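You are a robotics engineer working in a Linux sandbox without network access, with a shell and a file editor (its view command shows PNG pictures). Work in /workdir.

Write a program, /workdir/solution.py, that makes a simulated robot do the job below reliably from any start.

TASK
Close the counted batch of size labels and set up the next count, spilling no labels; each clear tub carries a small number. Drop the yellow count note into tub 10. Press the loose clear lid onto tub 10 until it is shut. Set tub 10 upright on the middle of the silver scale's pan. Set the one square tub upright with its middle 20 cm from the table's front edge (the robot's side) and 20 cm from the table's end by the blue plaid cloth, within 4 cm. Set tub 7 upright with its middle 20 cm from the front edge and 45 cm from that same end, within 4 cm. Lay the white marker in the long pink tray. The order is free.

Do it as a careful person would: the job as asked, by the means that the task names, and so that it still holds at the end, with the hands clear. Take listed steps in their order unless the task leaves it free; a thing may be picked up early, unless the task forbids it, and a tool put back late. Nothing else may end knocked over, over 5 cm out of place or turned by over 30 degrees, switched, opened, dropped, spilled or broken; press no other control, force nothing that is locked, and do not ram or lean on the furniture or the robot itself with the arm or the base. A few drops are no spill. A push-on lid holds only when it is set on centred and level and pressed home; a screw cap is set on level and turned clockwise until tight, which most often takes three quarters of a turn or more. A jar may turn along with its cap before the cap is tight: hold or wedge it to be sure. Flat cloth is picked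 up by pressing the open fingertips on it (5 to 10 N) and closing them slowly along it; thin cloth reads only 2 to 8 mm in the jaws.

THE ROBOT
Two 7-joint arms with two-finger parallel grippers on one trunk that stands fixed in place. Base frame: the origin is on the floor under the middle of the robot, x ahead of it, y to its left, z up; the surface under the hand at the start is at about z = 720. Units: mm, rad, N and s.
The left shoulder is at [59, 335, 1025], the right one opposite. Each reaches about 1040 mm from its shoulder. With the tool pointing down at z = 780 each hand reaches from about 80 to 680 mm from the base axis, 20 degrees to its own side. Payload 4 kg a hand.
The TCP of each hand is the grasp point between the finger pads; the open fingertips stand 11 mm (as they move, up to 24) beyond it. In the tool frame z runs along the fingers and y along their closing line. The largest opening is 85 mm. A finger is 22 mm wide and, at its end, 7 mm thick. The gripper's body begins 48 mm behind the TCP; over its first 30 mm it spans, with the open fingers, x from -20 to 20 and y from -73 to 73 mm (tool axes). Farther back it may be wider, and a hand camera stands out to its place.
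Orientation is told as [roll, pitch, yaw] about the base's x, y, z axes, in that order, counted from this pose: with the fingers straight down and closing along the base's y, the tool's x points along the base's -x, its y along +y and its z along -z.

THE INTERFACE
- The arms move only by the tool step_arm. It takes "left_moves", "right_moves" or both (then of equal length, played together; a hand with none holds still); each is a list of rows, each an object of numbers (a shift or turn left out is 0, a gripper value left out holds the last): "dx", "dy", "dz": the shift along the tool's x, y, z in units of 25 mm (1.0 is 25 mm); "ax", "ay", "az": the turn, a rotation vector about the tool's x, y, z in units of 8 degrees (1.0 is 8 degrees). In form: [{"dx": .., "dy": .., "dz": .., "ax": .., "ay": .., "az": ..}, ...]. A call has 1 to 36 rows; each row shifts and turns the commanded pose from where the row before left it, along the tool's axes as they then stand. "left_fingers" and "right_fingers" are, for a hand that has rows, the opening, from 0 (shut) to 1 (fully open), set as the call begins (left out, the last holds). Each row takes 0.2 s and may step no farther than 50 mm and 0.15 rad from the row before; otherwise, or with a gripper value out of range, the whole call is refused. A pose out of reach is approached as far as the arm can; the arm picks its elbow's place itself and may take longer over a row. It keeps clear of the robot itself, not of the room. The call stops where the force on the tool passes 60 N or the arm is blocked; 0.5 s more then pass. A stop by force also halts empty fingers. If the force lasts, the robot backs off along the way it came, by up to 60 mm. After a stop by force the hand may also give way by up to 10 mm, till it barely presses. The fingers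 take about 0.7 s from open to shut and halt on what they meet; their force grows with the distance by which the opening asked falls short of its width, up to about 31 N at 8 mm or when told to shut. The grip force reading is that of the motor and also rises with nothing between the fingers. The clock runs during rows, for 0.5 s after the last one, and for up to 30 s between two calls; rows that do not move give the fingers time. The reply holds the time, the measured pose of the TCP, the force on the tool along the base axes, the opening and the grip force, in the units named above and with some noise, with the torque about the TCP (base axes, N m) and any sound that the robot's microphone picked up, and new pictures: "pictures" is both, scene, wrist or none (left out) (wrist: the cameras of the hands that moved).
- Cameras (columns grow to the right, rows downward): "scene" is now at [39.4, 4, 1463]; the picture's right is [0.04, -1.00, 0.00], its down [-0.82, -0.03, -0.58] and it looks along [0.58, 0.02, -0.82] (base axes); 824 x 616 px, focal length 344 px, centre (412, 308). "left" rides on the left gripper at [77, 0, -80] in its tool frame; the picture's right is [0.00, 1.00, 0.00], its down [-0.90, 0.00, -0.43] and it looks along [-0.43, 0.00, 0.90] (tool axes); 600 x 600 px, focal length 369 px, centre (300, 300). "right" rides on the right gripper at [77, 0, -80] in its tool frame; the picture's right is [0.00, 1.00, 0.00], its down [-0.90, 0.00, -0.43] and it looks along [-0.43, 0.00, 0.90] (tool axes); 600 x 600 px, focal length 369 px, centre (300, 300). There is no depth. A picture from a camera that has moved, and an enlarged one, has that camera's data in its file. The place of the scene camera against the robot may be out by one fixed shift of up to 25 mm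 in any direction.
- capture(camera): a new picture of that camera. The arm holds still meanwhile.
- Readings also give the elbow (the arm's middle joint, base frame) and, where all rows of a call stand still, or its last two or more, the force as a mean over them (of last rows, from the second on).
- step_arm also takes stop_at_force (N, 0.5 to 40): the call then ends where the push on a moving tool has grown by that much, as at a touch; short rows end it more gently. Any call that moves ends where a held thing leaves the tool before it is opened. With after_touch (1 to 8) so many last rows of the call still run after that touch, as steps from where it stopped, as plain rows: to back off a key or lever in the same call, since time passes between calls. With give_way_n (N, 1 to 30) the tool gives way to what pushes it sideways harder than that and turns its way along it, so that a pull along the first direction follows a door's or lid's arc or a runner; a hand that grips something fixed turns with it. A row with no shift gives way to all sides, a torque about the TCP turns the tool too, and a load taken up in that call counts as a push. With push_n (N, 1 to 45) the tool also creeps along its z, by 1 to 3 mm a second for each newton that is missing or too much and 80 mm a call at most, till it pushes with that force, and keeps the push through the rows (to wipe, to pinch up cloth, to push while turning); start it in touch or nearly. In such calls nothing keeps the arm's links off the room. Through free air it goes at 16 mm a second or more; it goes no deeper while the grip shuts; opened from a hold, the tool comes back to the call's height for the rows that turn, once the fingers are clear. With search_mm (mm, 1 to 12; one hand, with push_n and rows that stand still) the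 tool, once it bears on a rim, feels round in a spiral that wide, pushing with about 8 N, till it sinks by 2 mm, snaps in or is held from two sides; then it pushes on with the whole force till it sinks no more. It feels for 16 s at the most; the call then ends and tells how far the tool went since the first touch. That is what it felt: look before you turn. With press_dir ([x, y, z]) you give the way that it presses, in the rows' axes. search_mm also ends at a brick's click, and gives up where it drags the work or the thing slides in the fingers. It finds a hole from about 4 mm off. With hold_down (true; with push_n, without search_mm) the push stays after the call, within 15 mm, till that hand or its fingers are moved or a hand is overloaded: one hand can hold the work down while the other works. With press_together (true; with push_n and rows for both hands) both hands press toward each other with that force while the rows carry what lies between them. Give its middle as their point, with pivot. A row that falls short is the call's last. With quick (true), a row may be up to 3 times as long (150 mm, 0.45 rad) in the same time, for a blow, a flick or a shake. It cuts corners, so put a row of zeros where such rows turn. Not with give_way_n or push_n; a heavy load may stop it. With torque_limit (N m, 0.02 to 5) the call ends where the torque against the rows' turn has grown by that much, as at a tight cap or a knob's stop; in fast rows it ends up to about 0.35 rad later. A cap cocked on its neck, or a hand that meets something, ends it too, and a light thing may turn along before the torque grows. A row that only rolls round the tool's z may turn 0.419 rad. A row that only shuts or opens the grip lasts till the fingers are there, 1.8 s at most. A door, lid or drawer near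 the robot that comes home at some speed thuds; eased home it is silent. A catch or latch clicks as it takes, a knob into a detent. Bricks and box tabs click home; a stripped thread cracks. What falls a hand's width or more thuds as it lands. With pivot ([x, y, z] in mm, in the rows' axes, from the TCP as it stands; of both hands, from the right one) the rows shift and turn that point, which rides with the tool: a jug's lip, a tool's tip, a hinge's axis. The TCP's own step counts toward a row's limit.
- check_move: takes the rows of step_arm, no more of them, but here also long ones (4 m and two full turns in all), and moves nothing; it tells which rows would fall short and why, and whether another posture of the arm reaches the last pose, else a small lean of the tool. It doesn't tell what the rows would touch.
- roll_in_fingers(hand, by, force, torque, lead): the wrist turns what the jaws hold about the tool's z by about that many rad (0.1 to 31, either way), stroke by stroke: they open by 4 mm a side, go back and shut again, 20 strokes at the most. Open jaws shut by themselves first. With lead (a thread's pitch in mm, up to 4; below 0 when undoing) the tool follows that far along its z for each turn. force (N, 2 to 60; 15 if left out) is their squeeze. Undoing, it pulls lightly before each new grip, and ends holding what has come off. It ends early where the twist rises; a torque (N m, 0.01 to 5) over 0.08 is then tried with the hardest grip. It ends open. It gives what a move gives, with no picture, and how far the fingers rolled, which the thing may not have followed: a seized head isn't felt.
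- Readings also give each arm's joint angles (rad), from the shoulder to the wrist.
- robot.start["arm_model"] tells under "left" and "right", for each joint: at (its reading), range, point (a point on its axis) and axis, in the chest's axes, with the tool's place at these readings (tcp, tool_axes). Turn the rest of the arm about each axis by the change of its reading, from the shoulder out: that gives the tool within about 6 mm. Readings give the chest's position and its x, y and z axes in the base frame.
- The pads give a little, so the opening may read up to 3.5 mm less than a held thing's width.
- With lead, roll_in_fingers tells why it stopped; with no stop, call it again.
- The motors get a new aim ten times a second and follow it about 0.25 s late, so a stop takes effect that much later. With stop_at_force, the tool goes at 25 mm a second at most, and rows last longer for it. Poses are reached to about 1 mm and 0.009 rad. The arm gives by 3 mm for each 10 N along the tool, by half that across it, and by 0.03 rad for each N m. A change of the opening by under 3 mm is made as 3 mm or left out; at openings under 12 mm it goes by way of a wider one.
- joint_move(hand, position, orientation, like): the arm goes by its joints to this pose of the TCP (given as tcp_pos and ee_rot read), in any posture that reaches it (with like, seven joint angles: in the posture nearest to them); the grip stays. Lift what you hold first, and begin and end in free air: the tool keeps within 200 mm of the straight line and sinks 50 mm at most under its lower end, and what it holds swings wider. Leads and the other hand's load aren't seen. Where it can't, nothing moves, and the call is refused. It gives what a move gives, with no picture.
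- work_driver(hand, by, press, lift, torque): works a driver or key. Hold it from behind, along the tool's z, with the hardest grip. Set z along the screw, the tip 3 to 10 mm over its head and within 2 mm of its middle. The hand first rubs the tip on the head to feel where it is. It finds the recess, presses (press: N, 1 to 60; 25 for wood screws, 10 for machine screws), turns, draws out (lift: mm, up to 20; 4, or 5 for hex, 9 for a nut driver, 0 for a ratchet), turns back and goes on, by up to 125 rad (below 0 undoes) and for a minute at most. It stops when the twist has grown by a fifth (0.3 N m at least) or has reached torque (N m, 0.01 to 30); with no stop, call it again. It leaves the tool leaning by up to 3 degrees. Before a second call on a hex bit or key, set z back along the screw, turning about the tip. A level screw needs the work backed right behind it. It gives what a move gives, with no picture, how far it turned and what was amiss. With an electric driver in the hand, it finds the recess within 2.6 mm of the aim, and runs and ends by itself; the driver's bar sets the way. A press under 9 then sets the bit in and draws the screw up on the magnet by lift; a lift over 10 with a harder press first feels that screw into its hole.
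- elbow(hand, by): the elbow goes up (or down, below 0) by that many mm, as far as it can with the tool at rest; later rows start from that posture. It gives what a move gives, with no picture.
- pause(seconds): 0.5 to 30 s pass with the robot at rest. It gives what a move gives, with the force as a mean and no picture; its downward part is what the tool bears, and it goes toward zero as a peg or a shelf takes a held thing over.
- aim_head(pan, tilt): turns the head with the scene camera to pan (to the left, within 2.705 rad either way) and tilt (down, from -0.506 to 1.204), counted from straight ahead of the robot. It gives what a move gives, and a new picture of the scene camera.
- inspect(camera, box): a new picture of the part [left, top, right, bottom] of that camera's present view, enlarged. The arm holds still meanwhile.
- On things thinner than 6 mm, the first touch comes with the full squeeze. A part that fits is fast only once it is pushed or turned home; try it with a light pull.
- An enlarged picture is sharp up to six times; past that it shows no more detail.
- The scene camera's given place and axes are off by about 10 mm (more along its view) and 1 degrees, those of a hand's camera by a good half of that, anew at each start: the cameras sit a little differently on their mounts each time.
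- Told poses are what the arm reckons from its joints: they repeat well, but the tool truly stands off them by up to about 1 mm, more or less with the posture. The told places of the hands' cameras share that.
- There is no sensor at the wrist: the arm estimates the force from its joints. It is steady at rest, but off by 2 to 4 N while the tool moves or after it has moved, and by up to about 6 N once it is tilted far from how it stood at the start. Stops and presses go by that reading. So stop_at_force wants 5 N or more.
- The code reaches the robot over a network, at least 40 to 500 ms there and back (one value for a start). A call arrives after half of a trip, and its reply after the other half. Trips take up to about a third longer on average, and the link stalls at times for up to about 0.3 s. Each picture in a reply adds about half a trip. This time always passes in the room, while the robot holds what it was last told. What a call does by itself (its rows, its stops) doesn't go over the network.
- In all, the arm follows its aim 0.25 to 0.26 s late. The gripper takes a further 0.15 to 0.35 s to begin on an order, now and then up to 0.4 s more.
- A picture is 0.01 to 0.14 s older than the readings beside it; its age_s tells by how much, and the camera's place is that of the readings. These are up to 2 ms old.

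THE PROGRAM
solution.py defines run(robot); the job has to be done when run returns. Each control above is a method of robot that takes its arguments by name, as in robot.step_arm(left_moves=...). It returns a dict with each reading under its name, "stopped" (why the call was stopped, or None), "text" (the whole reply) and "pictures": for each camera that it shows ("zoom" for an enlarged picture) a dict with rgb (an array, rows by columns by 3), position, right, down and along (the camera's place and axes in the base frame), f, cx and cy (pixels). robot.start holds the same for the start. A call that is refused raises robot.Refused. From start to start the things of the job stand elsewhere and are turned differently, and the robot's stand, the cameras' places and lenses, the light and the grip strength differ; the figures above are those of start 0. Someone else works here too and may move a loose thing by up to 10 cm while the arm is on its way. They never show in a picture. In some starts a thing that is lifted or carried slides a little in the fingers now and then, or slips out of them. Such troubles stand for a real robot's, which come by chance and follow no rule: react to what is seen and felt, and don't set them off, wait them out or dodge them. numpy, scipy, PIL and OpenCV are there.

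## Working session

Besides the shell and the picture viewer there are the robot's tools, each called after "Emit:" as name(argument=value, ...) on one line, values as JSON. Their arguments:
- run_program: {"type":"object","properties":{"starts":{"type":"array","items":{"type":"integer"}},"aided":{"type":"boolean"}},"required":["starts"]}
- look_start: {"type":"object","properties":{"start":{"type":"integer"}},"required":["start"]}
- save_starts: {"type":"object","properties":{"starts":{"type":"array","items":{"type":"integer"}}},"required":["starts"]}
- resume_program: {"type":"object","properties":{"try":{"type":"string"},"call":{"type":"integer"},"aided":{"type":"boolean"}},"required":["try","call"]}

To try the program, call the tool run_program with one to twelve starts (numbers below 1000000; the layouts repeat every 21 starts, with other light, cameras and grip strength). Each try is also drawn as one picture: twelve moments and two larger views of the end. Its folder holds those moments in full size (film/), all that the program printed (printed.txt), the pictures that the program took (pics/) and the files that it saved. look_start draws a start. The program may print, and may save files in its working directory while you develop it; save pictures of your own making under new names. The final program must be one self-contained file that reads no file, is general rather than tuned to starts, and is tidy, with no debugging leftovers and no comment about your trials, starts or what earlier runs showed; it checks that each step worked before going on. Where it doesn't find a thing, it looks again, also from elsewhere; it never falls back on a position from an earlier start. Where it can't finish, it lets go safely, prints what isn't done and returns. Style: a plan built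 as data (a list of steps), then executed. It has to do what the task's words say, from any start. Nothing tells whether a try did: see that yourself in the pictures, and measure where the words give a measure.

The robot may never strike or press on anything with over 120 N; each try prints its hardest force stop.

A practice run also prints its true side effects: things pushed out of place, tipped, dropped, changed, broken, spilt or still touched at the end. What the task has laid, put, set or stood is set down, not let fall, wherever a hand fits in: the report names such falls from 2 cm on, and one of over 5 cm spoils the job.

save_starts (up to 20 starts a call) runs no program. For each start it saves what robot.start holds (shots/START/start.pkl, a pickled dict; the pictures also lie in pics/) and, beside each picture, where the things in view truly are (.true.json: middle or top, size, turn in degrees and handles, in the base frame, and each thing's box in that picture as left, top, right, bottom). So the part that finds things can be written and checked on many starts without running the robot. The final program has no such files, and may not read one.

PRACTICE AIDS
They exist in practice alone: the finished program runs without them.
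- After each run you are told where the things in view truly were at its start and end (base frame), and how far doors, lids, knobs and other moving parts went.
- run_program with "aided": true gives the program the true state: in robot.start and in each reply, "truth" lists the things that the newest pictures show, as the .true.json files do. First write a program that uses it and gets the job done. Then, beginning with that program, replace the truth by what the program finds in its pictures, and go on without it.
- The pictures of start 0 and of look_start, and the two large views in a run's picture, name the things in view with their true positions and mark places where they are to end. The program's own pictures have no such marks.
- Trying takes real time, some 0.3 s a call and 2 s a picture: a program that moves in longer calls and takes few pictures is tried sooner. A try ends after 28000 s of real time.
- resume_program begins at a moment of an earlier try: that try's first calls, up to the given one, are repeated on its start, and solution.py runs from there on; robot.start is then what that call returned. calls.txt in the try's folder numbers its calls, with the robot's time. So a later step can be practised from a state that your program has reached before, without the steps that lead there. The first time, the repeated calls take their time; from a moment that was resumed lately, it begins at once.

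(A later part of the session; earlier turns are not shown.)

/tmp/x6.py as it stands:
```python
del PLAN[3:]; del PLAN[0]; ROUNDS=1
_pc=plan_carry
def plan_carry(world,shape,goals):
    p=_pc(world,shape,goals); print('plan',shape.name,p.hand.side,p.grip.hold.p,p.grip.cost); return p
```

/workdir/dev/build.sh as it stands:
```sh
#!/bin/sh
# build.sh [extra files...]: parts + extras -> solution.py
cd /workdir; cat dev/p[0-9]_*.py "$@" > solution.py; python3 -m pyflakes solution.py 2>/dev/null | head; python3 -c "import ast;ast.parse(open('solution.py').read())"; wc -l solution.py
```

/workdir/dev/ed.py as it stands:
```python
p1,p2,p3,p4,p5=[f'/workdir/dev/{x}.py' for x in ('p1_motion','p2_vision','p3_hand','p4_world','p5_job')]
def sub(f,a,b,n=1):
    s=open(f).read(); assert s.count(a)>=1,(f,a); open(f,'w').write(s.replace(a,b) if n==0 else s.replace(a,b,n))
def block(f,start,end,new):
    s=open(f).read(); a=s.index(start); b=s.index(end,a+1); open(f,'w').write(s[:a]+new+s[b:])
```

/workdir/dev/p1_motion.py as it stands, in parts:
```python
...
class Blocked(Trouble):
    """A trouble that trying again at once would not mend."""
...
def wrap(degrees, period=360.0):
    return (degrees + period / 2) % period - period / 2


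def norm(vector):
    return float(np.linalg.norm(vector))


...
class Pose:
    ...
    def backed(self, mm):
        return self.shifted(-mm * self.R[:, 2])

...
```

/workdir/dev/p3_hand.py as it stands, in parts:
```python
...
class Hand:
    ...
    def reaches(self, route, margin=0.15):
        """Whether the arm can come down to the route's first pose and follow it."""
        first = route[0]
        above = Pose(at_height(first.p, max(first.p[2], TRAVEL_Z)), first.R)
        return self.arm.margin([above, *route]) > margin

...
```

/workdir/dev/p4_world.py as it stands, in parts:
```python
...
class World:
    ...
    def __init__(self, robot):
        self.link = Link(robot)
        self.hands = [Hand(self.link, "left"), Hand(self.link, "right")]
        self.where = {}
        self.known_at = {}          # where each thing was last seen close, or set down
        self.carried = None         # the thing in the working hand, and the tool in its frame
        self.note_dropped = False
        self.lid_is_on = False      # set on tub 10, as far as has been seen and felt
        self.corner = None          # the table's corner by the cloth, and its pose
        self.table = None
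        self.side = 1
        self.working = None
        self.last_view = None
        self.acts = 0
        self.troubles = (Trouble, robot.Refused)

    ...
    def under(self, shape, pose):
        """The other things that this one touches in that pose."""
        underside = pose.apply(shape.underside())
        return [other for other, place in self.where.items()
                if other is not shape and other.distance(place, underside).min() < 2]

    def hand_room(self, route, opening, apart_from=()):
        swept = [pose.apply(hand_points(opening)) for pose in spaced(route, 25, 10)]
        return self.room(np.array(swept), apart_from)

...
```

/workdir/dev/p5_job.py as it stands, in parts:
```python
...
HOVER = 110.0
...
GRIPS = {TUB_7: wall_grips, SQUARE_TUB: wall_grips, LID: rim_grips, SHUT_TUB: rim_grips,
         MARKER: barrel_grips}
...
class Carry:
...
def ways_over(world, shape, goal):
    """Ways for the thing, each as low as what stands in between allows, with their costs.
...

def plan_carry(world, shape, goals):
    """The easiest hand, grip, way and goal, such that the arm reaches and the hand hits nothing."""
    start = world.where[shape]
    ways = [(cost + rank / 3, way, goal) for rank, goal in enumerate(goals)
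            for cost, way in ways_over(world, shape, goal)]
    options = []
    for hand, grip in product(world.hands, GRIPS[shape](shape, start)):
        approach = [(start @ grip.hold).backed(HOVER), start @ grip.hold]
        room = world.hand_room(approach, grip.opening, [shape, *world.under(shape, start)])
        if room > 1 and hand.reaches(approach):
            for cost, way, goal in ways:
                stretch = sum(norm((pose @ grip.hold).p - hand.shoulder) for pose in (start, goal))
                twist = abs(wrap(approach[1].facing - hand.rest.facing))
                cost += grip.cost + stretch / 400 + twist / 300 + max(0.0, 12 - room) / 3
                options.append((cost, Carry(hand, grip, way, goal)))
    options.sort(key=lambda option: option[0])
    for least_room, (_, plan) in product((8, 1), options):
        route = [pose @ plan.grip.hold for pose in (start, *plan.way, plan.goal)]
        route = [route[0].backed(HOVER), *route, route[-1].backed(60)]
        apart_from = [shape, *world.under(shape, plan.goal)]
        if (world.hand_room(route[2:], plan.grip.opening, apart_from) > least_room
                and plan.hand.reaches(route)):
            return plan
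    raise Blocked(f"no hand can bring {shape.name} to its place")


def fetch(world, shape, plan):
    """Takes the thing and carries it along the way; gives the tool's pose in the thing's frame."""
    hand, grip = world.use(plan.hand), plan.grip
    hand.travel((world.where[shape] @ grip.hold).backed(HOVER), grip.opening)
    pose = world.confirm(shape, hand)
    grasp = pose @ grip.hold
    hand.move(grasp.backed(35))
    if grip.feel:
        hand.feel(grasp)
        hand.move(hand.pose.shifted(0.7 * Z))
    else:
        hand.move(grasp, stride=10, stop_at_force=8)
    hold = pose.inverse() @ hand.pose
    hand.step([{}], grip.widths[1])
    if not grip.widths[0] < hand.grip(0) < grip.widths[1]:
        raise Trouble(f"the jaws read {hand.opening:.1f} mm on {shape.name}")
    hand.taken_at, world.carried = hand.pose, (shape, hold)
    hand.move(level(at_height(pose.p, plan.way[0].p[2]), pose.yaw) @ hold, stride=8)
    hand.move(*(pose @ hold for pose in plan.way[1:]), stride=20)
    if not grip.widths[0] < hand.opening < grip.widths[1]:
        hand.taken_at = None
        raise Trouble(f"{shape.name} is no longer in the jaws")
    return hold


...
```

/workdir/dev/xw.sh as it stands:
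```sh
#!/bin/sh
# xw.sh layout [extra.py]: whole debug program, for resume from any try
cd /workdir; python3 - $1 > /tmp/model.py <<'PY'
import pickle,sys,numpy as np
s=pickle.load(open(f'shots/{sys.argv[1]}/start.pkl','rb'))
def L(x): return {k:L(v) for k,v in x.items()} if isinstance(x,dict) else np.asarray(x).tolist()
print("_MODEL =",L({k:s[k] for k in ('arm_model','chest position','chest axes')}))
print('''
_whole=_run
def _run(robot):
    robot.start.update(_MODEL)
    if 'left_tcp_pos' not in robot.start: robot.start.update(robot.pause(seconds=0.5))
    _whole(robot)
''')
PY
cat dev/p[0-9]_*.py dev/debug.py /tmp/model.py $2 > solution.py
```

View /workdir/my/a.png

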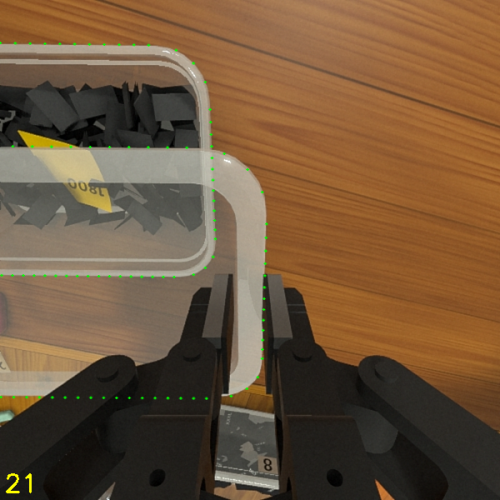

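```bash
cd /workdir && cat > /tmp/e.py <<'EOF'
exec(open('/workdir/dev/ed.py').read())
block(p5,'def plan_carry(','def fetch(','''def plan_carry(world, shape, goals):
    """The easiest hand, grip, way and goal, such that the arm reaches and the hand hits nothing.

    A grip that has been tried twice gives way to others."""
    start = world.where[shape]
    ways = [(cost + rank / 3, way, goal) for rank, goal in enumerate(goals)
            for cost, way in ways_over(world, shape, goal)]
    options = []
    for hand, (number, grip) in product(world.hands, enumerate(GRIPS[shape](shape, start))):
        approach = [(start @ grip.hold).backed(HOVER), start @ grip.hold]
        room = world.hand_room(approach, grip.opening, [shape, *world.under(shape, start)])
        if room > 1 and hand.reaches(approach):
            choice = shape, hand, number
            drawbacks = max(0.0, 12 - room) / 3 + 4 * max(0, world.grips_tried.count(choice) - 1)
            for cost, way, goal in ways:
                stretch = sum(norm((pose @ grip.hold).p - hand.shoulder) for pose in (start, goal))
                twist = abs(wrap(approach[1].facing - hand.rest.facing))
                cost += grip.cost + stretch / 400 + twist / 300 + drawbacks
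                options.append((cost, choice, Carry(hand, grip, way, goal)))
    options.sort(key=lambda option: option[0])
    for least_room, (_, choice, plan) in product((8, 1), options):
        route = [pose @ plan.grip.hold for pose in (start, *plan.way, plan.goal)]
        route = [route[0].backed(HOVER), *route, route[-1].backed(60)]
        apart_from = [shape, *world.under(shape, plan.goal)]
        if (world.hand_room(route[2:], plan.grip.opening, apart_from) > least_room
                and plan.hand.reaches(route)):
            world.grips_tried.append(choice)
            return plan
    raise Blocked(f"no hand can bring {shape.name} to its place")


''')
sub(p4,'''        self.note_dropped = False
''','''        self.grips_tried = []
        self.note_dropped = False
''')
EOF
python3 /tmp/e.py; awk 'length>100{print FILENAME": "FNR}' dev/p[0-9]_*.py; dev/xw.sh 19 /tmp/x6.py
```

```text
(no output)
```

Emit:
resume_program(try="089_start42019", call=151, aided=true)

```text
start 42019: the program ran to its end; ended at 484 s after 80 calls; force stops 0; side effects: none; picture: runs/093_start42019/film.png
truly, at the start (base frame, mm): count note middle [540.0, 310.0, 721.0], its own corners [[511.0, 323.0, 722.0], [526.0, 282.0, 722.0], [569.0, 297.0, 720.0], [554.0, 338.0, 720.0]], 100% lying open; number 10 tub middle [465.0, 86.0, 749.0], turned -118.0 degrees; kitchen scale pan top [488.0, -250.0, 738.0], turned -90.0 degrees; marker pen middle [734.0, 58.0, 727.0], turned -37.0 degrees; pen tray top [625.0, -185.0, 724.0], turned -90.0 degrees; number 7 tub middle [828.0, -34.0, 742.0], turned -101.0 degrees; square number 8 tub middle [750.0, 256.0, 756.0], turned -90.0 degrees; tub lid middle [500.0, -70.0, 723.0], turned -90.0 degrees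; kitchen scale middle [470.0, -250.0, 729.0], turned -90.0 degrees; long pink tray middle [625.0, -185.0, 725.0], turned -90.0 degrees; count slip middle [626.0, -3.0, 724.0], its own corners [[615.0, 5.0, 725.0], [620.0, -16.0, 725.0], [638.0, -12.0, 725.0], [633.0, 10.0, 725.0]], 100% lying open; kitchen scale tare button middle [384.0, -305.0, 739.0], slid to -0.0 (shut 0.0, open 2.0); tape tag middle [683.0, 10.0, 721.0], turned -72.0 degrees; xxxl size label middle [692.0, 232.0, 728.0], its own corners [[699.0, 244.0, 730.0], [686.0, 243.0, 725.0], [685.0, 220.0, 726.0], [698.0, 220.0, 733.0]], 100% lying open; xxxl size label middle [700.0, 264.0, 729.0], its own corners [[709.0, 274.0, 730.0], [695.0, 277.0, 729.0], [691.0, 253.0, 728.0], [704.0, 251.0, 730.0]], 100% lying open; xxxl size label middle [698.0, 293.0, 727.0], its own corners [[703.0, 306.0, 725.0], [689.0, 304.0, 725.0], [692.0, 280.0, 727.0], [706.0, 282.0, 728.0]], 100% lying open
truly, at the end (base frame, mm): count note middle [448.0, 88.0, 735.0], its own corners [[459.0, 59.0, 740.0], [422.0, 75.0, 724.0], [439.0, 117.0, 727.0], [476.0, 101.0, 744.0]], 100% lying open; number 10 tub middle [464.0, 87.0, 749.0], turned -118.0 degrees; kitchen scale pan top [488.0, -250.0, 738.0], turned -90.0 degrees; marker pen middle [624.0, -189.0, 731.0], turned -1.0 degrees; pen tray top [621.0, -185.0, 724.0], turned -90.0 degrees; number 7 tub middle [828.0, -34.0, 742.0], turned -101.0 degrees; square number 8 tub middle [750.0, 256.0, 756.0], turned -90.0 degrees; kitchen scale tare button middle [384.0, -305.0, 739.0], slid to -0.0 (shut 0.0, open 2.0); kitchen scale middle [470.0, -250.0, 729.0], turned -90.0 degrees
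truly, parts that move: kitchen scale tare button slides from 0 (shut) to 2 (open) mm: -0 at the start, -0 to -0 on the way, -0 at the end
[78] drop the note into tub 10: the note has no free way to the table's end
[80] Not done: drop the note into tub 10.
[80] Not done: press the lid onto tub 10.
calls 80 cpu 33
```

```bash
cd /workdir && grep "survey\|=====\|PRINT" runs/093_start42019/log.txt | cut -c1-120; grep "fit the note" runs/093_start42019/log.txt | cut -c1-130 | head -8; grep "survey the note" runs/090_start42019/log.txt
```

```text
[0] ===== look over the table
[35] survey the lid [502.7 -89.9 724. ] -2.4
[35] survey tub 10 [463.6  86.7 776.5] -27.9
[35] survey tub 7 [827.7 -33.6 762.4] -10.5
[35] survey the square tub [748.4 256.8 791.2] -90.0
[35] survey the scale [ 470.4 -250.9  737.5] -179.8
[35] survey the tray [ 621.4 -185.2  727.5] -89.8
[35] survey the marker [ 623.6 -204.9  727. ] 89.3
[35] ===== drop the note into tub 10
[78] PRINT drop the note into tub 10: the note has no free way to the table's end
[79] ===== take the hands away
[80] PRINT Not done: drop the note into tub 10.
[80] PRINT Not done: press the lid onto tub 10.
[78]    fit the note [448.   85.3 721. ] yaw 67.0 tilt 0.0 s 0.64 v 1.00 ERR [ 0.  -2.7] -23.0 truez 735.0 tilt None
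[78]    fit the note [448.   85.3 721. ] yaw 66.9 tilt 0.0 s 0.64 v 1.00 ERR [ 0.  -2.7] -23.1 truez 735.0 tilt None
[78]    fit the note [570.1   6.2 721. ] yaw -28.3 tilt 0.0 s 0.38 v 0.81 
[35] survey the note [445.3  87.1 721. ] 66.4
```

```bash
cd /workdir && sed -i 's/; ROUNDS=1//' /tmp/x6.py && dev/xw.sh 19 /tmp/x6.py
```

```text
(no output)
```

Emit:
resume_program(try="089_start42019", call=151, aided=true)

```text
start 42019: the program ran to its end; ended at 536 s after 118 calls; force stops 0; side effects: none; picture: runs/094_start42019/film.png
truly, at the start (base frame, mm): count note middle [540.0, 310.0, 721.0], its own corners [[511.0, 323.0, 722.0], [526.0, 282.0, 722.0], [569.0, 297.0, 720.0], [554.0, 338.0, 720.0]], 100% lying open; number 10 tub middle [465.0, 86.0, 749.0], turned -118.0 degrees; kitchen scale pan top [488.0, -250.0, 738.0], turned -90.0 degrees; marker pen middle [734.0, 58.0, 727.0], turned -37.0 degrees; pen tray top [625.0, -185.0, 724.0], turned -90.0 degrees; number 7 tub middle [828.0, -34.0, 742.0], turned -101.0 degrees; square number 8 tub middle [750.0, 256.0, 756.0], turned -90.0 degrees; tub lid middle [500.0, -70.0, 723.0], turned -90.0 degrees; kitchen scale middle [470.0, -250.0, 729.0], turned -90.0 degrees; long pink tray middle [625.0, -185.0, 725.0], turned -90.0 degrees; count slip middle [626.0, -3.0, 724.0], its own corners [[615.0, 5.0, 725.0], [620.0, -16.0, 725.0], [638.0, -12.0, 725.0], [633.0, 10.0, 725.0]], 100% lying open; kitchen scale tare button middle [384.0, -305.0, 739.0], slid to -0.0 (shut 0.0, open 2.0); tape tag middle [683.0, 10.0, 721.0], turned -72.0 degrees; xxxl size label middle [692.0, 232.0, 728.0], its own corners [[699.0, 244.0, 730.0], [686.0, 243.0, 725.0], [685.0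, 220.0, 726.0], [698.0, 220.0, 733.0]], 100% lying open; xxxl size label middle [700.0, 264.0, 729.0], its own corners [[709.0, 274.0, 730.0], [695.0, 277.0, 729.0], [691.0, 253.0, 728.0], [704.0, 251.0, 730.0]], 100% lying open; xxxl size label middle [698.0, 293.0, 727.0], its own corners [[703.0, 306.0, 725.0], [689.0, 304.0, 725.0], [692.0, 280.0, 727.0], [706.0, 282.0, 728.0]], 100% lying open
truly, at the end (base frame, mm): count note middle [485.0, 38.0, 745.0], its own corners [[460.0, 39.0, 764.0], [468.0, 56.0, 724.0], [509.0, 34.0, 724.0], [500.0, 18.0, 764.0]], 53% lying open; number 10 tub middle [464.0, 88.0, 749.0], turned -118.0 degrees; kitchen scale pan top [488.0, -250.0, 738.0], turned -90.0 degrees; marker pen middle [624.0, -189.0, 731.0], turned -1.0 degrees; pen tray top [621.0, -185.0, 724.0], turned -90.0 degrees; number 7 tub middle [828.0, -34.0, 742.0], turned -101.0 degrees; square number 8 tub middle [750.0, 256.0, 756.0], turned -90.0 degrees; kitchen scale tare button middle [384.0, -305.0, 739.0], slid to -0.0 (shut 0.0, open 2.0); kitchen scale middle [470.0, -250.0, 729.0], turned -90.0 degrees
truly, parts that move: kitchen scale tare button slides from 0 (shut) to 2 (open) mm: -0 at the start, -0 to -0 on the way, -0 at the end
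[49] plan the lid left [-75.8   0.   21. ] 25.25
[118] All steps are done.
calls 118 cpu 30
```

```bash
cd /workdir && dev/build.sh && cp solution.py dev/final_v3.py
```

```text
1615 solution.py
```

Emit:
run_program(starts=[63003,63006,63017,63020,63019,63007])

```text
start 63003: the program ran to its end; ended at 725 s after 335 calls; force stops 0; side effects: none; picture: runs/095_start63003/film.png
truly, at the start (base frame, mm): count note middle [490.0, 310.0, 721.0], its own corners [[461.0, 323.0, 722.0], [476.0, 282.0, 722.0], [519.0, 297.0, 720.0], [504.0, 338.0, 720.0]], 100% lying open; number 10 tub middle [378.0, 97.0, 749.0], turned -96.0 degrees; kitchen scale pan top [438.0, -250.0, 738.0], turned -90.0 degrees; marker pen middle [684.0, 58.0, 727.0], turned -37.0 degrees; pen tray top [576.0, -185.0, 724.0], turned -90.0 degrees; number 7 tub middle [778.0, -34.0, 742.0], turned -101.0 degrees; square number 8 tub middle [699.0, 257.0, 756.0], turned -90.0 degrees; xxxl size label middle [642.0, 232.0, 728.0], its own corners [[648.0, 244.0, 730.0], [636.0, 244.0, 725.0], [635.0, 220.0, 726.0], [648.0, 220.0, 733.0]], 100% lying open; xxxl size label middle [650.0, 264.0, 729.0], its own corners [[659.0, 274.0, 730.0], [645.0, 277.0, 729.0], [641.0, 253.0, 728.0], [654.0, 251.0, 730.0]], 100% lying open; xxxl size label middle [647.0, 293.0, 727.0], its own corners [[653.0, 306.0, 725.0], [639.0, 304.0, 725.0], [642.0, 280.0, 727.0], [656.0, 282.0, 728.0]], 100% lying open; xxxl size label middle [655.0, 286.0, 730.0], its own corners [[659.0, 272.0, 731.0], [668.0, 282.0, 733.0], [652.0, 299.0, 728.0], [642.0, 289.0, 728.0]], 100% lying open; xxxl size label middle [657.0, 258.0, 731.0], its own corners [[649.0, 247.0, 732.0], [643.0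, 260.0, 732.0], [665.0, 269.0, 730.0], [671.0, 256.0, 730.0]], 100% lying open; xxxl size label middle [648.0, 224.0, 729.0], its own corners [[644.0, 237.0, 727.0], [657.0, 235.0, 731.0], [653.0, 211.0, 731.0], [640.0, 213.0, 728.0]], 100% lying open; xxxl size label middle [650.0, 283.0, 726.0], its own corners [[662.0, 275.0, 726.0], [649.0, 269.0, 728.0], [639.0, 290.0, 725.0], [652.0, 296.0, 726.0]], 100% lying open; xxl size label middle [651.0, 248.0, 727.0], its own corners [[653.0, 234.0, 726.0], [640.0, 240.0, 725.0], [649.0, 262.0, 728.0], [662.0, 256.0, 728.0]], 100% lying open; xxxl size label middle [661.0, 257.0, 732.0], its own corners [[648.0, 255.0, 733.0], [657.0, 244.0, 734.0], [675.0, 260.0, 730.0], [665.0, 271.0, 731.0]], 100% lying open
truly, at the end (base frame, mm): count note middle [482.0, -221.0, 760.0], its own corners [[458.0, -231.0, 742.0], [501.0, -241.0, 745.0], [506.0, -211.0, 779.0], [463.0, -201.0, 777.0]], 76% lying open; number 10 tub middle [436.0, -245.0, 767.0], turned -89.0 degrees; kitchen scale pan top [438.0, -250.0, 738.0], turned -90.0 degrees; marker pen middle [577.0, -190.0, 731.0], turned 0.0 degrees; pen tray top [575.0, -185.0, 724.0], turned -90.0 degrees; number 7 tub middle [481.0, 101.0, 742.0], turned -101.0 degrees; square number 8 tub middle [483.0, 350.0, 756.0], turned -90.0 degrees; xxxl size label middle [452.0, 399.0, 728.0], its own corners [[441.0, 408.0, 727.0], [439.0, 394.0, 728.0], [462.0, 390.0, 729.0], [465.0, 404.0, 728.0]], 100% lying open; xxxl size label middle [470.0, 404.0, 729.0], its own corners [[458.0, 410.0, 729.0], [458.0, 397.0, 730.0], [482.0, 397.0, 728.0], [481.0, 411.0, 727.0]], 100% lying open; xxxl size label middle [456.0, 395.0, 727.0], its own corners [[468.0, 389.0, 728.0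], [457.0, 381.0, 727.0], [443.0, 401.0, 726.0], [455.0, 409.0, 726.0]], 100% lying open; xxxl size label middle [466.0, 390.0, 730.0], its own corners [[480.0, 389.0, 730.0], [472.0, 377.0, 729.0], [452.0, 391.0, 731.0], [460.0, 403.0, 732.0]], 100% lying open; xxxl size label middle [436.0, 386.0, 727.0], its own corners [[441.0, 399.0, 725.0], [427.0, 396.0, 725.0], [431.0, 373.0, 727.0], [445.0, 375.0, 728.0]], 100% lying open; xxxl size label middle [444.0, 379.0, 730.0], its own corners [[447.0, 366.0, 731.0], [457.0, 376.0, 732.0], [440.0, 393.0, 728.0], [430.0, 382.0, 728.0]], 100% lying open; xxxl size label middle [456.0, 391.0, 726.0], its own corners [[445.0, 398.0, 726.0], [444.0, 384.0, 726.0], [468.0, 384.0, 726.0], [468.0, 398.0, 726.0]], 100% lying open; xxxl size label middle [491.0, 401.0, 730.0], its own corners [[503.0, 408.0, 729.0], [491.0, 414.0, 725.0], [479.0, 393.0, 730.0], [491.0, 388.0, 734.0]], 100% lying open; xxxl size label middle [452.0, 377.0, 729.0], its own corners [[461.0, 367.0, 729.0], [465.0, 380.0, 730.0], [442.0, 387.0, 728.0], [438.0, 374.0, 729.0]], 100% lying open
truly, parts that move: kitchen scale tare button slides from 0 (shut) to 2 (open) mm: -0 at the start, -0 to -0 on the way, -0 at the end
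press the lid onto tub 10: what the right hand held has left its fingers
All steps are done.

start 63006: the program ran to its end; ended at 557 s after 311 calls; force stops 0; side effects: none; picture: runs/095_start63006/film.png
truly, at the start (base frame, mm): count note middle [540.0, 260.0, 721.0], its own corners [[511.0, 273.0, 722.0], [526.0, 232.0, 722.0], [569.0, 247.0, 720.0], [554.0, 288.0, 720.0]], 100% lying open; number 10 tub middle [474.0, 54.0, 749.0], turned -67.0 degrees; kitchen scale pan top [488.0, -300.0, 738.0], turned -90.0 degrees; marker pen middle [734.0, 8.0, 727.0], turned -37.0 degrees; pen tray top [625.0, -235.0, 724.0], turned -90.0 degrees; number 7 tub middle [828.0, -84.0, 742.0], turned -101.0 degrees; square number 8 tub middle [750.0, 206.0, 756.0], turned -90.0 degrees; kitchen scale middle [470.0, -300.0, 729.0], turned -90.0 degrees; tub lid middle [500.0, -120.0, 723.0], turned -90.0 degrees; long pink tray middle [625.0, -235.0, 725.0], turned -90.0 degrees; xxxl size label middle [692.0, 182.0, 728.0], its own corners [[698.0, 194.0, 730.0], [686.0, 193.0, 725.0], [685.0, 170.0, 726.0], [698.0, 170.0, 733.0]], 100% lying open; xxxl size label middle [698.0, 174.0, 729.0], its own corners [[694.0, 187.0, 727.0], [707.0, 185.0, 731.0], [703.0, 161.0, 731.0], [690.0, 163.0, 728.0]], 100% lying open; xxxl size label middle [699.0, 176.0, 728.0], its own corners [[709.0, 167.0, 730.0], [712.0, 181.0, 730.0], [690.0, 185.0, 725.0], [687.0, 172.0, 725.0]], 100% lying open; xxxl size label middle [700.0, 214.0, 729.0], its own corners [[709.0, 224.0, 730.0], [695.0, 227.0, 729.0], [691.0, 203.0, 728.0], [704.0, 201.0, 730.0]], 100% lying open; xxl size label middle [701.0, 198.0, 727.0], its own corners [[703.0, 184.0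, 726.0], [690.0, 190.0, 725.0], [699.0, 212.0, 728.0], [712.0, 206.0, 728.0]], 100% lying open; xxxl size label middle [707.0, 208.0, 731.0], its own corners [[699.0, 197.0, 732.0], [693.0, 209.0, 732.0], [715.0, 219.0, 730.0], [721.0, 206.0, 730.0]], 100% lying open
truly, at the end (base frame, mm): count note middle [482.0, -288.0, 743.0], its own corners [[505.0, -310.0, 744.0], [505.0, -266.0, 744.0], [460.0, -265.0, 742.0], [459.0, -309.0, 742.0]], 100% lying open; number 10 tub middle [488.0, -304.0, 767.0], turned -90.0 degrees; kitchen scale pan top [488.0, -300.0, 738.0], turned -90.0 degrees; marker pen middle [625.0, -238.0, 731.0], turned 0.0 degrees; pen tray top [625.0, -235.0, 724.0], turned -90.0 degrees; number 7 tub middle [533.0, 49.0, 742.0], turned -101.0 degrees; square number 8 tub middle [533.0, 298.0, 756.0], turned -90.0 degrees; tub lid middle [488.0, -304.0, 795.0], turned -90.0 degrees; kitchen scale tare button middle [384.0, -355.0, 739.0], slid to -0.0 (shut 0.0, open 2.0); xxxl size label middle [497.0, 348.0, 728.0], its own corners [[487.0, 357.0, 727.0], [484.0, 344.0, 728.0], [507.0, 339.0, 729.0], [510.0, 353.0, 728.0]], 100% lying open; xxxl size label middle [515.0, 353.0, 729.0], its own corners [[503.0, 359.0, 729.0], [503.0, 345.0, 730.0], [527.0, 346.0, 728.0], [527.0, 360.0, 727.0]], 100% lying open; xxxl size label middle [481.0, 335.0, 727.0], its own corners [[486.0, 348.0, 725.0], [472.0, 346.0, 725.0], [476.0, 322.0, 727.0], [489.0, 324.0, 728.0]], 100% lying open; xxxl size label middle [501.0, 344.0, 727.0], its own corners [[513.0, 338.0, 728.0], [502.0, 330.0, 727.0], [489.0, 350.0, 726.0], [501.0, 358.0, 726.0]], 100% lying open; xxxl size label middle [488.0, 329.0, 730.0], its own corners [[491.0, 315.0, 731.0],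 [501.0, 325.0, 732.0], [484.0, 342.0, 728.0], [474.0, 333.0, 728.0]], 100% lying open; xxxl size label middle [510.0, 339.0, 730.0], its own corners [[524.0, 338.0, 730.0], [516.0, 327.0, 729.0], [497.0, 340.0, 731.0], [505.0, 352.0, 732.0]], 100% lying open; xxxl size label middle [502.0, 340.0, 726.0], its own corners [[490.0, 347.0, 726.0], [490.0, 333.0, 726.0], [513.0, 333.0, 726.0], [514.0, 347.0, 726.0]], 100% lying open
truly, parts that move: kitchen scale tare button slides from 0 (shut) to 2 (open) mm: -0 at the start, -0 to -0 on the way, -0 at the end
All steps are done.

start 63017: the program ran to its end; ended at 682 s after 359 calls; force stops 0; side effects: none; picture: runs/095_start63017/film.png
truly, at the start (base frame, mm): count note middle [490.0, 310.0, 721.0], its own corners [[461.0, 323.0, 722.0], [476.0, 282.0, 722.0], [519.0, 297.0, 720.0], [504.0, 338.0, 720.0]], 100% lying open; number 10 tub middle [440.0, 94.0, 749.0], turned -5.0 degrees; kitchen scale pan top [438.0, -250.0, 738.0], turned -90.0 degrees; marker pen middle [684.0, 58.0, 727.0], turned -37.0 degrees; pen tray top [575.0, -185.0, 724.0], turned -90.0 degrees; number 7 tub middle [778.0, -34.0, 742.0], turned -101.0 degrees; square number 8 tub middle [700.0, 256.0, 756.0], turned -90.0 degrees; long pink tray middle [575.0, -185.0, 725.0], turned -90.0 degrees; kitchen scale middle [420.0, -250.0, 729.0], turned -90.0 degrees; tub lid middle [450.0, -70.0, 723.0], turned -90.0 degrees; count slip middle [576.0, -3.0, 724.0], its own corners [[565.0, 5.0, 725.0], [570.0, -16.0, 725.0], [588.0, -12.0, 725.0], [583.0, 10.0, 725.0]], 100% lying open; xxxl size label middle [642.0, 232.0, 728.0], its own corners [[649.0, 244.0, 730.0], [636.0, 243.0, 725.0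], [635.0, 220.0, 726.0], [648.0, 220.0, 733.0]], 100% lying open; xxxl size label middle [650.0, 264.0, 729.0], its own corners [[659.0, 274.0, 730.0], [645.0, 277.0, 729.0], [641.0, 253.0, 728.0], [654.0, 251.0, 730.0]], 100% lying open; xxxl size label middle [648.0, 224.0, 729.0], its own corners [[644.0, 237.0, 727.0], [657.0, 235.0, 731.0], [653.0, 211.0, 731.0], [640.0, 213.0, 728.0]], 100% lying open; xxxl size label middle [657.0, 258.0, 731.0], its own corners [[649.0, 247.0, 732.0], [643.0, 259.0, 732.0], [665.0, 269.0, 730.0], [671.0, 256.0, 730.0]], 100% lying open; filled mailing bag middle [670.0, -363.0, 765.0]
truly, at the end (base frame, mm): number 10 tub middle [437.0, -250.0, 767.0], turned 0.0 degrees; kitchen scale pan top [438.0, -250.0, 738.0], turned -90.0 degrees; marker pen middle [574.0, -189.0, 731.0], turned 0.0 degrees; pen tray top [573.0, -185.0, 724.0], turned -90.0 degrees; number 7 tub middle [480.0, 101.0, 742.0], turned -100.0 degrees; square number 8 tub middle [481.0, 350.0, 756.0], turned -89.0 degrees; xxxl size label middle [445.0, 400.0, 728.0], its own corners [[435.0, 409.0, 726.0], [432.0, 396.0, 727.0], [455.0, 391.0, 729.0], [458.0, 405.0, 728.0]], 100% lying open; xxxl size label middle [463.0, 405.0, 729.0], its own corners [[450.0, 411.0, 729.0], [451.0, 397.0, 730.0], [475.0, 398.0, 728.0], [474.0, 412.0, 727.0]], 100% lying open; xxxl size label middle [458.0, 391.0, 730.0], its own corners [[472.0, 390.0, 730.0], [464.0, 379.0, 729.0], [445.0, 392.0, 731.0], [453.0, 404.0, 732.0]], 100% lying open; xxxl size label middle [428.0, 387.0, 727.0], its own corners [[433.0, 400.0, 725.0], [419.0, 398.0, 725.0], [423.0, 374.0, 727.0], [437.0, 376.0, 728.0]], 100% lying open; xxxl size label middle [435.0, 381.0, 730.0],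 its own corners [[439.0, 368.0, 731.0], [449.0, 378.0, 732.0], [431.0, 394.0, 728.0], [422.0, 384.0, 728.0]], 100% lying open; xxxl size label middle [481.0, 401.0, 730.0], its own corners [[493.0, 409.0, 729.0], [480.0, 415.0, 726.0], [470.0, 393.0, 731.0], [482.0, 388.0, 734.0]], 100% lying open; xxxl size label middle [492.0, 406.0, 729.0], its own corners [[502.0, 415.0, 727.0], [505.0, 402.0, 732.0], [482.0, 396.0, 731.0], [479.0, 409.0, 726.0]], 100% lying open; xxxl size label middle [444.0, 378.0, 729.0], its own corners [[454.0, 368.0, 729.0], [458.0, 381.0, 730.0], [435.0, 388.0, 728.0], [431.0, 375.0, 729.0]], 100% lying open; xxxl size label middle [468.0, 380.0, 731.0], its own corners [[454.0, 382.0, 731.0], [462.0, 393.0, 732.0], [481.0, 378.0, 730.0], [473.0, 367.0, 730.0]], 100% lying open; xxxl size label middle [431.0, 376.0, 726.0], its own corners [[443.0, 369.0, 726.0], [430.0, 363.0, 728.0], [420.0, 384.0, 725.0], [432.0, 390.0, 726.0]], 100% lying open
truly, parts that move: kitchen scale tare button slides from 0 (shut) to 2 (open) mm: -0 at the start, -0 to -0 on the way, -0 at the end
All steps are done.

start 63020: the program ran to its end; ended at 1202 s after 605 calls; force stops 0; side effects: none; picture: runs/095_start63020/film.png
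truly, at the start (base frame, mm): count note middle [540.0, 260.0, 721.0], its own corners [[511.0, 273.0, 722.0], [526.0, 232.0, 722.0], [569.0, 247.0, 720.0], [554.0, 288.0, 720.0]], 100% lying open; number 10 tub middle [484.0, 52.0, 749.0], turned -82.0 degrees; kitchen scale pan top [488.0, -300.0, 738.0], turned -90.0 degrees; marker pen middle [734.0, 8.0, 727.0], turned -37.0 degrees; pen tray top [626.0, -235.0, 724.0], turned -90.0 degrees; number 7 tub middle [828.0, -84.0, 742.0], turned -101.0 degrees; work table top [715.0, -350.0, 720.0], turned -90.0 degrees; square number 8 tub middle [749.0, 207.0, 756.0], turned -90.0 degrees; xxxl size label middle [697.0, 243.0, 727.0], its own corners [[703.0, 256.0, 725.0], [689.0, 254.0, 725.0], [692.0, 230.0, 727.0], [706.0, 232.0, 728.0]], 100% lying open; xxxl size label middle [700.0, 214.0, 729.0], its own corners [[709.0, 224.0, 730.0], [695.0, 227.0, 729.0], [691.0, 203.0, 728.0], [704.0, 201.0, 730.0]], 100% lying open; xxxl size label middle [705.0, 236.0, 730.0], its own corners [[709.0, 222.0, 731.0], [718.0, 232.0, 733.0], [702.0, 249.0, 728.0], [692.0, 239.0, 728.0]], 100% lying open; xxxl size label middle [700.0, 233.0, 726.0], its own corners [[712.0, 225.0, 726.0], [699.0, 219.0, 728.0], [689.0, 240.0, 725.0], [702.0, 246.0, 726.0]], 100% lying open; xxxl size label middle [692.0, 182.0, 728.0], its own corners [[698.0, 194.0, 730.0], [686.0, 194.0, 725.0], [685.0, 170.0, 726.0], [698.0, 170.0, 733.0]], 100% lying open; xxxl size label middle [707.0, 208.0, 731.0], its own corners [[699.0, 197.0, 732.0], [693.0, 210.0, 732.0], [715.0, 219.0, 730.0], [721.0, 206.0, 730.0]], 100% lying open; xxl size label middle [701.0, 198.0, 727.0], its own corners [[703.0, 184.0, 726.0], [690.0, 190.0, 725.0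], [699.0, 212.0, 728.0], [712.0, 206.0, 728.0]], 100% lying open; xxxl size label middle [711.0, 207.0, 732.0], its own corners [[698.0, 205.0, 733.0], [707.0, 194.0, 734.0], [725.0, 210.0, 730.0], [715.0, 221.0, 731.0]], 100% lying open
truly, at the end (base frame, mm): count note middle [448.0, -324.0, 763.0], its own corners [[459.0, -347.0, 782.0], [422.0, -342.0, 759.0], [437.0, -302.0, 743.0], [475.0, -307.0, 766.0]], 91% lying open; number 10 tub middle [488.0, -302.0, 767.0], turned -89.0 degrees; kitchen scale pan top [488.0, -300.0, 738.0], turned -90.0 degrees; marker pen middle [626.0, -239.0, 731.0], turned 0.0 degrees; pen tray top [626.0, -235.0, 724.0], turned -90.0 degrees; number 7 tub middle [532.0, 49.0, 742.0], turned -101.0 degrees; work table top [715.0, -350.0, 720.0], turned -90.0 degrees; square number 8 tub middle [532.0, 299.0, 756.0], turned -90.0 degrees; tub lid middle [488.0, -302.0, 795.0], turned -90.0 degrees; kitchen scale tare button middle [384.0, -355.0, 739.0], slid to -0.0 (shut 0.0, open 2.0); xxxl size label middle [496.0, 348.0, 728.0], its own corners [[486.0, 357.0, 727.0], [483.0, 344.0, 728.0], [507.0, 339.0, 729.0], [509.0, 353.0, 728.0]], 100% lying open; xxxl size label middle [514.0, 353.0, 729.0], its own corners [[501.0, 359.0, 729.0], [502.0, 346.0, 730.0], [526.0, 347.0, 728.0], [525.0, 361.0, 727.0]], 100% lying open; xxxl size label middle [500.0, 344.0, 727.0], its own corners [[512.0, 338.0, 728.0], [501.0, 330.0, 727.0], [488.0, 350.0, 726.0], [500.0, 358.0, 726.0]], 100% lying open; xxxl size label middle [480.0, 335.0, 727.0], its own corners [[485.0, 348.0, 725.0], [471.0, 346.0, 725.0], [475.0, 322.0, 727.0], [489.0, 325.0, 728.0]], 100% lying open; xxxl size label middle [486.0, 329.0, 730.0], its own corners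 [[490.0, 316.0, 731.0], [500.0, 326.0, 732.0], [483.0, 343.0, 728.0], [473.0, 333.0, 728.0]], 100% lying open; xxxl size label middle [510.0, 339.0, 730.0], its own corners [[524.0, 338.0, 730.0], [516.0, 326.0, 729.0], [496.0, 340.0, 731.0], [504.0, 352.0, 732.0]], 100% lying open
truly, parts that move: kitchen scale tare button slides from 0 (shut) to 2 (open) mm: -0 at the start, -0 to -0 on the way, -0 at the end
set tub 10 on the scale: tub 10 with its lid is no longer where it was
All steps are done.

start 63019: the program ran to its end; ended at 629 s after 350 calls; force stops 0; side effects: none; picture: runs/095_start63019/film.png
truly, at the start (base frame, mm): count note middle [540.0, 310.0, 721.0], its own corners [[511.0, 323.0, 722.0], [526.0, 282.0, 722.0], [569.0, 297.0, 720.0], [554.0, 338.0, 720.0]], 100% lying open; number 10 tub middle [465.0, 86.0, 749.0], turned -118.0 degrees; kitchen scale pan top [488.0, -250.0, 738.0], turned -90.0 degrees; marker pen middle [734.0, 58.0, 727.0], turned -37.0 degrees; pen tray top [625.0, -185.0, 724.0], turned -90.0 degrees; number 7 tub middle [828.0, -34.0, 742.0], turned -101.0 degrees; square number 8 tub middle [750.0, 256.0, 756.0], turned -90.0 degrees; kitchen scale middle [470.0, -250.0, 729.0], turned -90.0 degrees; long pink tray middle [625.0, -185.0, 725.0], turned -90.0 degrees; tub lid middle [500.0, -70.0, 723.0], turned -90.0 degrees; kitchen scale tare button middle [384.0, -305.0, 739.0], slid to -0.0 (shut 0.0, open 2.0); xxxl size label middle [692.0, 232.0, 728.0], its own corners [[699.0, 244.0, 730.0], [686.0, 243.0, 725.0], [685.0, 220.0, 726.0], [698.0, 220.0, 733.0]], 100% lying open; xxxl size label middle [698.0, 224.0, 729.0], its own corners [[694.0, 237.0, 727.0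], [707.0, 235.0, 731.0], [703.0, 211.0, 731.0], [690.0, 213.0, 728.0]], 100% lying open; xxxl size label middle [700.0, 264.0, 729.0], its own corners [[709.0, 274.0, 730.0], [695.0, 277.0, 729.0], [691.0, 253.0, 728.0], [704.0, 251.0, 730.0]], 100% lying open; xxl size label middle [701.0, 248.0, 727.0], its own corners [[703.0, 234.0, 726.0], [690.0, 240.0, 725.0], [699.0, 262.0, 728.0], [712.0, 256.0, 728.0]], 100% lying open; xxxl size label middle [707.0, 258.0, 731.0], its own corners [[699.0, 247.0, 732.0], [693.0, 259.0, 732.0], [715.0, 269.0, 730.0], [721.0, 256.0, 730.0]], 100% lying open
truly, at the end (base frame, mm): count note middle [551.0, -272.0, 766.0], its own corners [[542.0, -291.0, 742.0], [549.0, -297.0, 785.0], [558.0, -252.0, 790.0], [551.0, -246.0, 747.0]], 29% lying open; number 10 tub middle [486.0, -252.0, 767.0], turned -91.0 degrees; kitchen scale pan top [488.0, -250.0, 738.0], turned -90.0 degrees; marker pen middle [627.0, -188.0, 731.0], turned 0.0 degrees; pen tray top [626.0, -185.0, 724.0], turned -90.0 degrees; number 7 tub middle [532.0, 97.0, 742.0], turned -101.0 degrees; square number 8 tub middle [533.0, 349.0, 756.0], turned -91.0 degrees; xxxl size label middle [494.0, 399.0, 728.0], its own corners [[484.0, 409.0, 727.0], [480.0, 395.0, 728.0], [504.0, 390.0, 729.0], [507.0, 403.0, 728.0]], 100% lying open; xxxl size label middle [478.0, 386.0, 726.0], its own corners [[485.0, 398.0, 725.0], [471.0, 398.0, 725.0], [471.0, 375.0, 727.0], [485.0, 374.0, 728.0]], 100% lying open; xxxl size label middle [483.0, 380.0, 730.0], its own corners [[487.0, 367.0, 731.0], [497.0, 377.0, 732.0], [480.0, 394.0, 728.0], [470.0, 384.0, 728.0]], 100% lying open; xxxl size label middle [498.0, 395.0, 727.0], its own corners [[510.0, 388.0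, 728.0], [498.0, 381.0, 727.0], [486.0, 402.0, 726.0], [498.0, 409.0, 726.0]], 100% lying open; xxxl size label middle [513.0, 404.0, 729.0], its own corners [[501.0, 411.0, 729.0], [500.0, 397.0, 730.0], [524.0, 396.0, 729.0], [525.0, 410.0, 727.0]], 100% lying open; xxxl size label middle [509.0, 392.0, 730.0], its own corners [[523.0, 390.0, 729.0], [514.0, 379.0, 729.0], [495.0, 394.0, 731.0], [504.0, 405.0, 732.0]], 100% lying open; xxxl size label middle [492.0, 377.0, 729.0], its own corners [[502.0, 367.0, 729.0], [506.0, 380.0, 730.0], [483.0, 387.0, 728.0], [479.0, 374.0, 729.0]], 100% lying open; xxxl size label middle [481.0, 375.0, 726.0], its own corners [[491.0, 366.0, 726.0], [478.0, 362.0, 728.0], [470.0, 384.0, 725.0], [483.0, 389.0, 725.0]], 100% lying open; xxxl size label middle [495.0, 375.0, 729.0], its own corners [[483.0, 369.0, 729.0], [494.0, 361.0, 729.0], [508.0, 381.0, 729.0], [497.0, 389.0, 729.0]], 100% lying open
truly, parts that move: kitchen scale tare button slides from 0 (shut) to 2 (open) mm: -0 at the start, -0 to -0 on the way, -0 at the end
set the square tub in its place: what the left hand held has left its fingers
All steps are done.

start 63007: the program ran to its end; ended at 603 s after 319 calls; force stops 0; side effects: none; picture: runs/095_start63007/film.png
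truly, at the start (base frame, mm): count note middle [490.0, 310.0, 721.0], its own corners [[461.0, 323.0, 722.0], [476.0, 282.0, 722.0], [519.0, 297.0, 720.0], [504.0, 338.0, 720.0]], 100% lying open; number 10 tub middle [380.0, 99.0, 749.0], turned -123.0 degrees; kitchen scale pan top [438.0, -250.0, 738.0], turned -90.0 degrees; marker pen middle [684.0, 58.0, 727.0], turned -37.0 degrees; pen tray top [575.0, -185.0, 724.0], turned -90.0 degrees; number 7 tub middle [778.0, -34.0, 742.0], turned -101.0 degrees; square number 8 tub middle [700.0, 256.0, 756.0], turned -90.0 degrees; xxxl size label middle [648.0, 293.0, 727.0], its own corners [[653.0, 306.0, 725.0], [639.0, 304.0, 725.0], [642.0, 280.0, 727.0], [656.0, 282.0, 728.0]], 100% lying open; xxxl size label middle [655.0, 286.0, 730.0], its own corners [[659.0, 272.0, 731.0], [668.0, 282.0, 733.0], [652.0, 299.0, 728.0], [642.0, 289.0, 728.0]], 100% lying open; xxxl size label middle [650.0, 264.0, 729.0], its own corners [[659.0, 274.0, 730.0], [645.0, 277.0, 729.0], [641.0, 253.0, 728.0], [654.0, 251.0, 730.0]], 100% lying open; xxxl size label middle [650.0, 282.0, 726.0], its own corners [[662.0, 274.0, 726.0], [649.0, 269.0, 728.0], [639.0, 290.0, 725.0], [652.0, 296.0, 726.0]], 100% lying open; xxxl size label middle [657.0, 258.0, 731.0], its own corners [[649.0, 247.0, 732.0], [643.0, 259.0, 732.0], [665.0, 269.0, 730.0], [671.0, 256.0, 730.0]], 100% lying open; xxxl size label middle [642.0, 232.0, 728.0], its own corners [[649.0, 244.0, 730.0], [636.0, 243.0, 725.0], [635.0, 220.0, 726.0], [648.0, 220.0, 733.0]], 100% lying open; xxxl size label middle [664.0, 306.0, 728.0], its own corners [[653.0, 315.0, 727.0], [651.0, 301.0, 728.0], [674.0, 297.0, 729.0], [677.0, 310.0, 728.0]], 100% lying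 open; xxxl size label middle [663.0, 284.0, 729.0], its own corners [[672.0, 273.0, 729.0], [677.0, 287.0, 730.0], [654.0, 294.0, 728.0], [650.0, 280.0, 729.0]], 100% lying open; xxxl size label middle [661.0, 257.0, 732.0], its own corners [[648.0, 255.0, 733.0], [657.0, 244.0, 734.0], [675.0, 260.0, 730.0], [665.0, 271.0, 731.0]], 100% lying open
truly, at the end (base frame, mm): count note middle [396.0, -206.0, 769.0], its own corners [[381.0, -211.0, 742.0], [423.0, -211.0, 754.0], [411.0, -201.0, 797.0], [369.0, -202.0, 785.0]], 29% lying open; number 10 tub middle [439.0, -249.0, 767.0], turned -92.0 degrees; kitchen scale pan top [438.0, -250.0, 738.0], turned -90.0 degrees; marker pen middle [574.0, -188.0, 731.0], turned 0.0 degrees; pen tray top [573.0, -185.0, 724.0], turned -90.0 degrees; number 7 tub middle [481.0, 99.0, 742.0], turned -101.0 degrees; square number 8 tub middle [484.0, 349.0, 756.0], turned -90.0 degrees; xxxl size label middle [448.0, 399.0, 728.0], its own corners [[438.0, 408.0, 726.0], [435.0, 394.0, 728.0], [458.0, 389.0, 729.0], [461.0, 403.0, 728.0]], 100% lying open; xxxl size label middle [466.0, 404.0, 729.0], its own corners [[453.0, 410.0, 729.0], [454.0, 396.0, 730.0], [478.0, 397.0, 728.0], [477.0, 411.0, 727.0]], 100% lying open; xxxl size label middle [461.0, 389.0, 730.0], its own corners [[475.0, 388.0, 730.0], [467.0, 377.0, 729.0], [447.0, 390.0, 731.0], [455.0, 402.0, 732.0]], 100% lying open; xxxl size label middle [432.0, 386.0, 727.0], its own corners [[437.0, 398.0, 725.0], [423.0, 396.0, 725.0], [427.0, 373.0, 727.0], [440.0, 375.0, 728.0]], 100% lying open; xxxl size label middle [438.0, 380.0, 730.0], its own corners [[442.0, 366.0, 731.0], [451.0, 376.0, 732.0], [435.0, 393.0, 728.0], [425.0, 383.0, 728.0]],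 100% lying open; xxxl size label middle [484.0, 400.0, 730.0], its own corners [[496.0, 407.0, 729.0], [484.0, 413.0, 726.0], [472.0, 393.0, 730.0], [485.0, 387.0, 734.0]], 100% lying open; xxxl size label middle [495.0, 404.0, 729.0], its own corners [[505.0, 413.0, 727.0], [508.0, 401.0, 732.0], [485.0, 394.0, 731.0], [482.0, 407.0, 726.0]], 100% lying open; xxxl size label middle [470.0, 378.0, 731.0], its own corners [[457.0, 380.0, 731.0], [465.0, 391.0, 732.0], [484.0, 376.0, 730.0], [476.0, 365.0, 730.0]], 100% lying open; xxxl size label middle [499.0, 387.0, 730.0], its own corners [[501.0, 373.0, 729.0], [512.0, 382.0, 730.0], [497.0, 401.0, 729.0], [487.0, 392.0, 730.0]], 100% lying open
truly, parts that move: kitchen scale tare button slides from 0 (shut) to 2 (open) mm: -0 at the start, -0 to -0 on the way, -0 at the end
lay the marker in the tray: the marker is no longer where it was
All steps are done.
```

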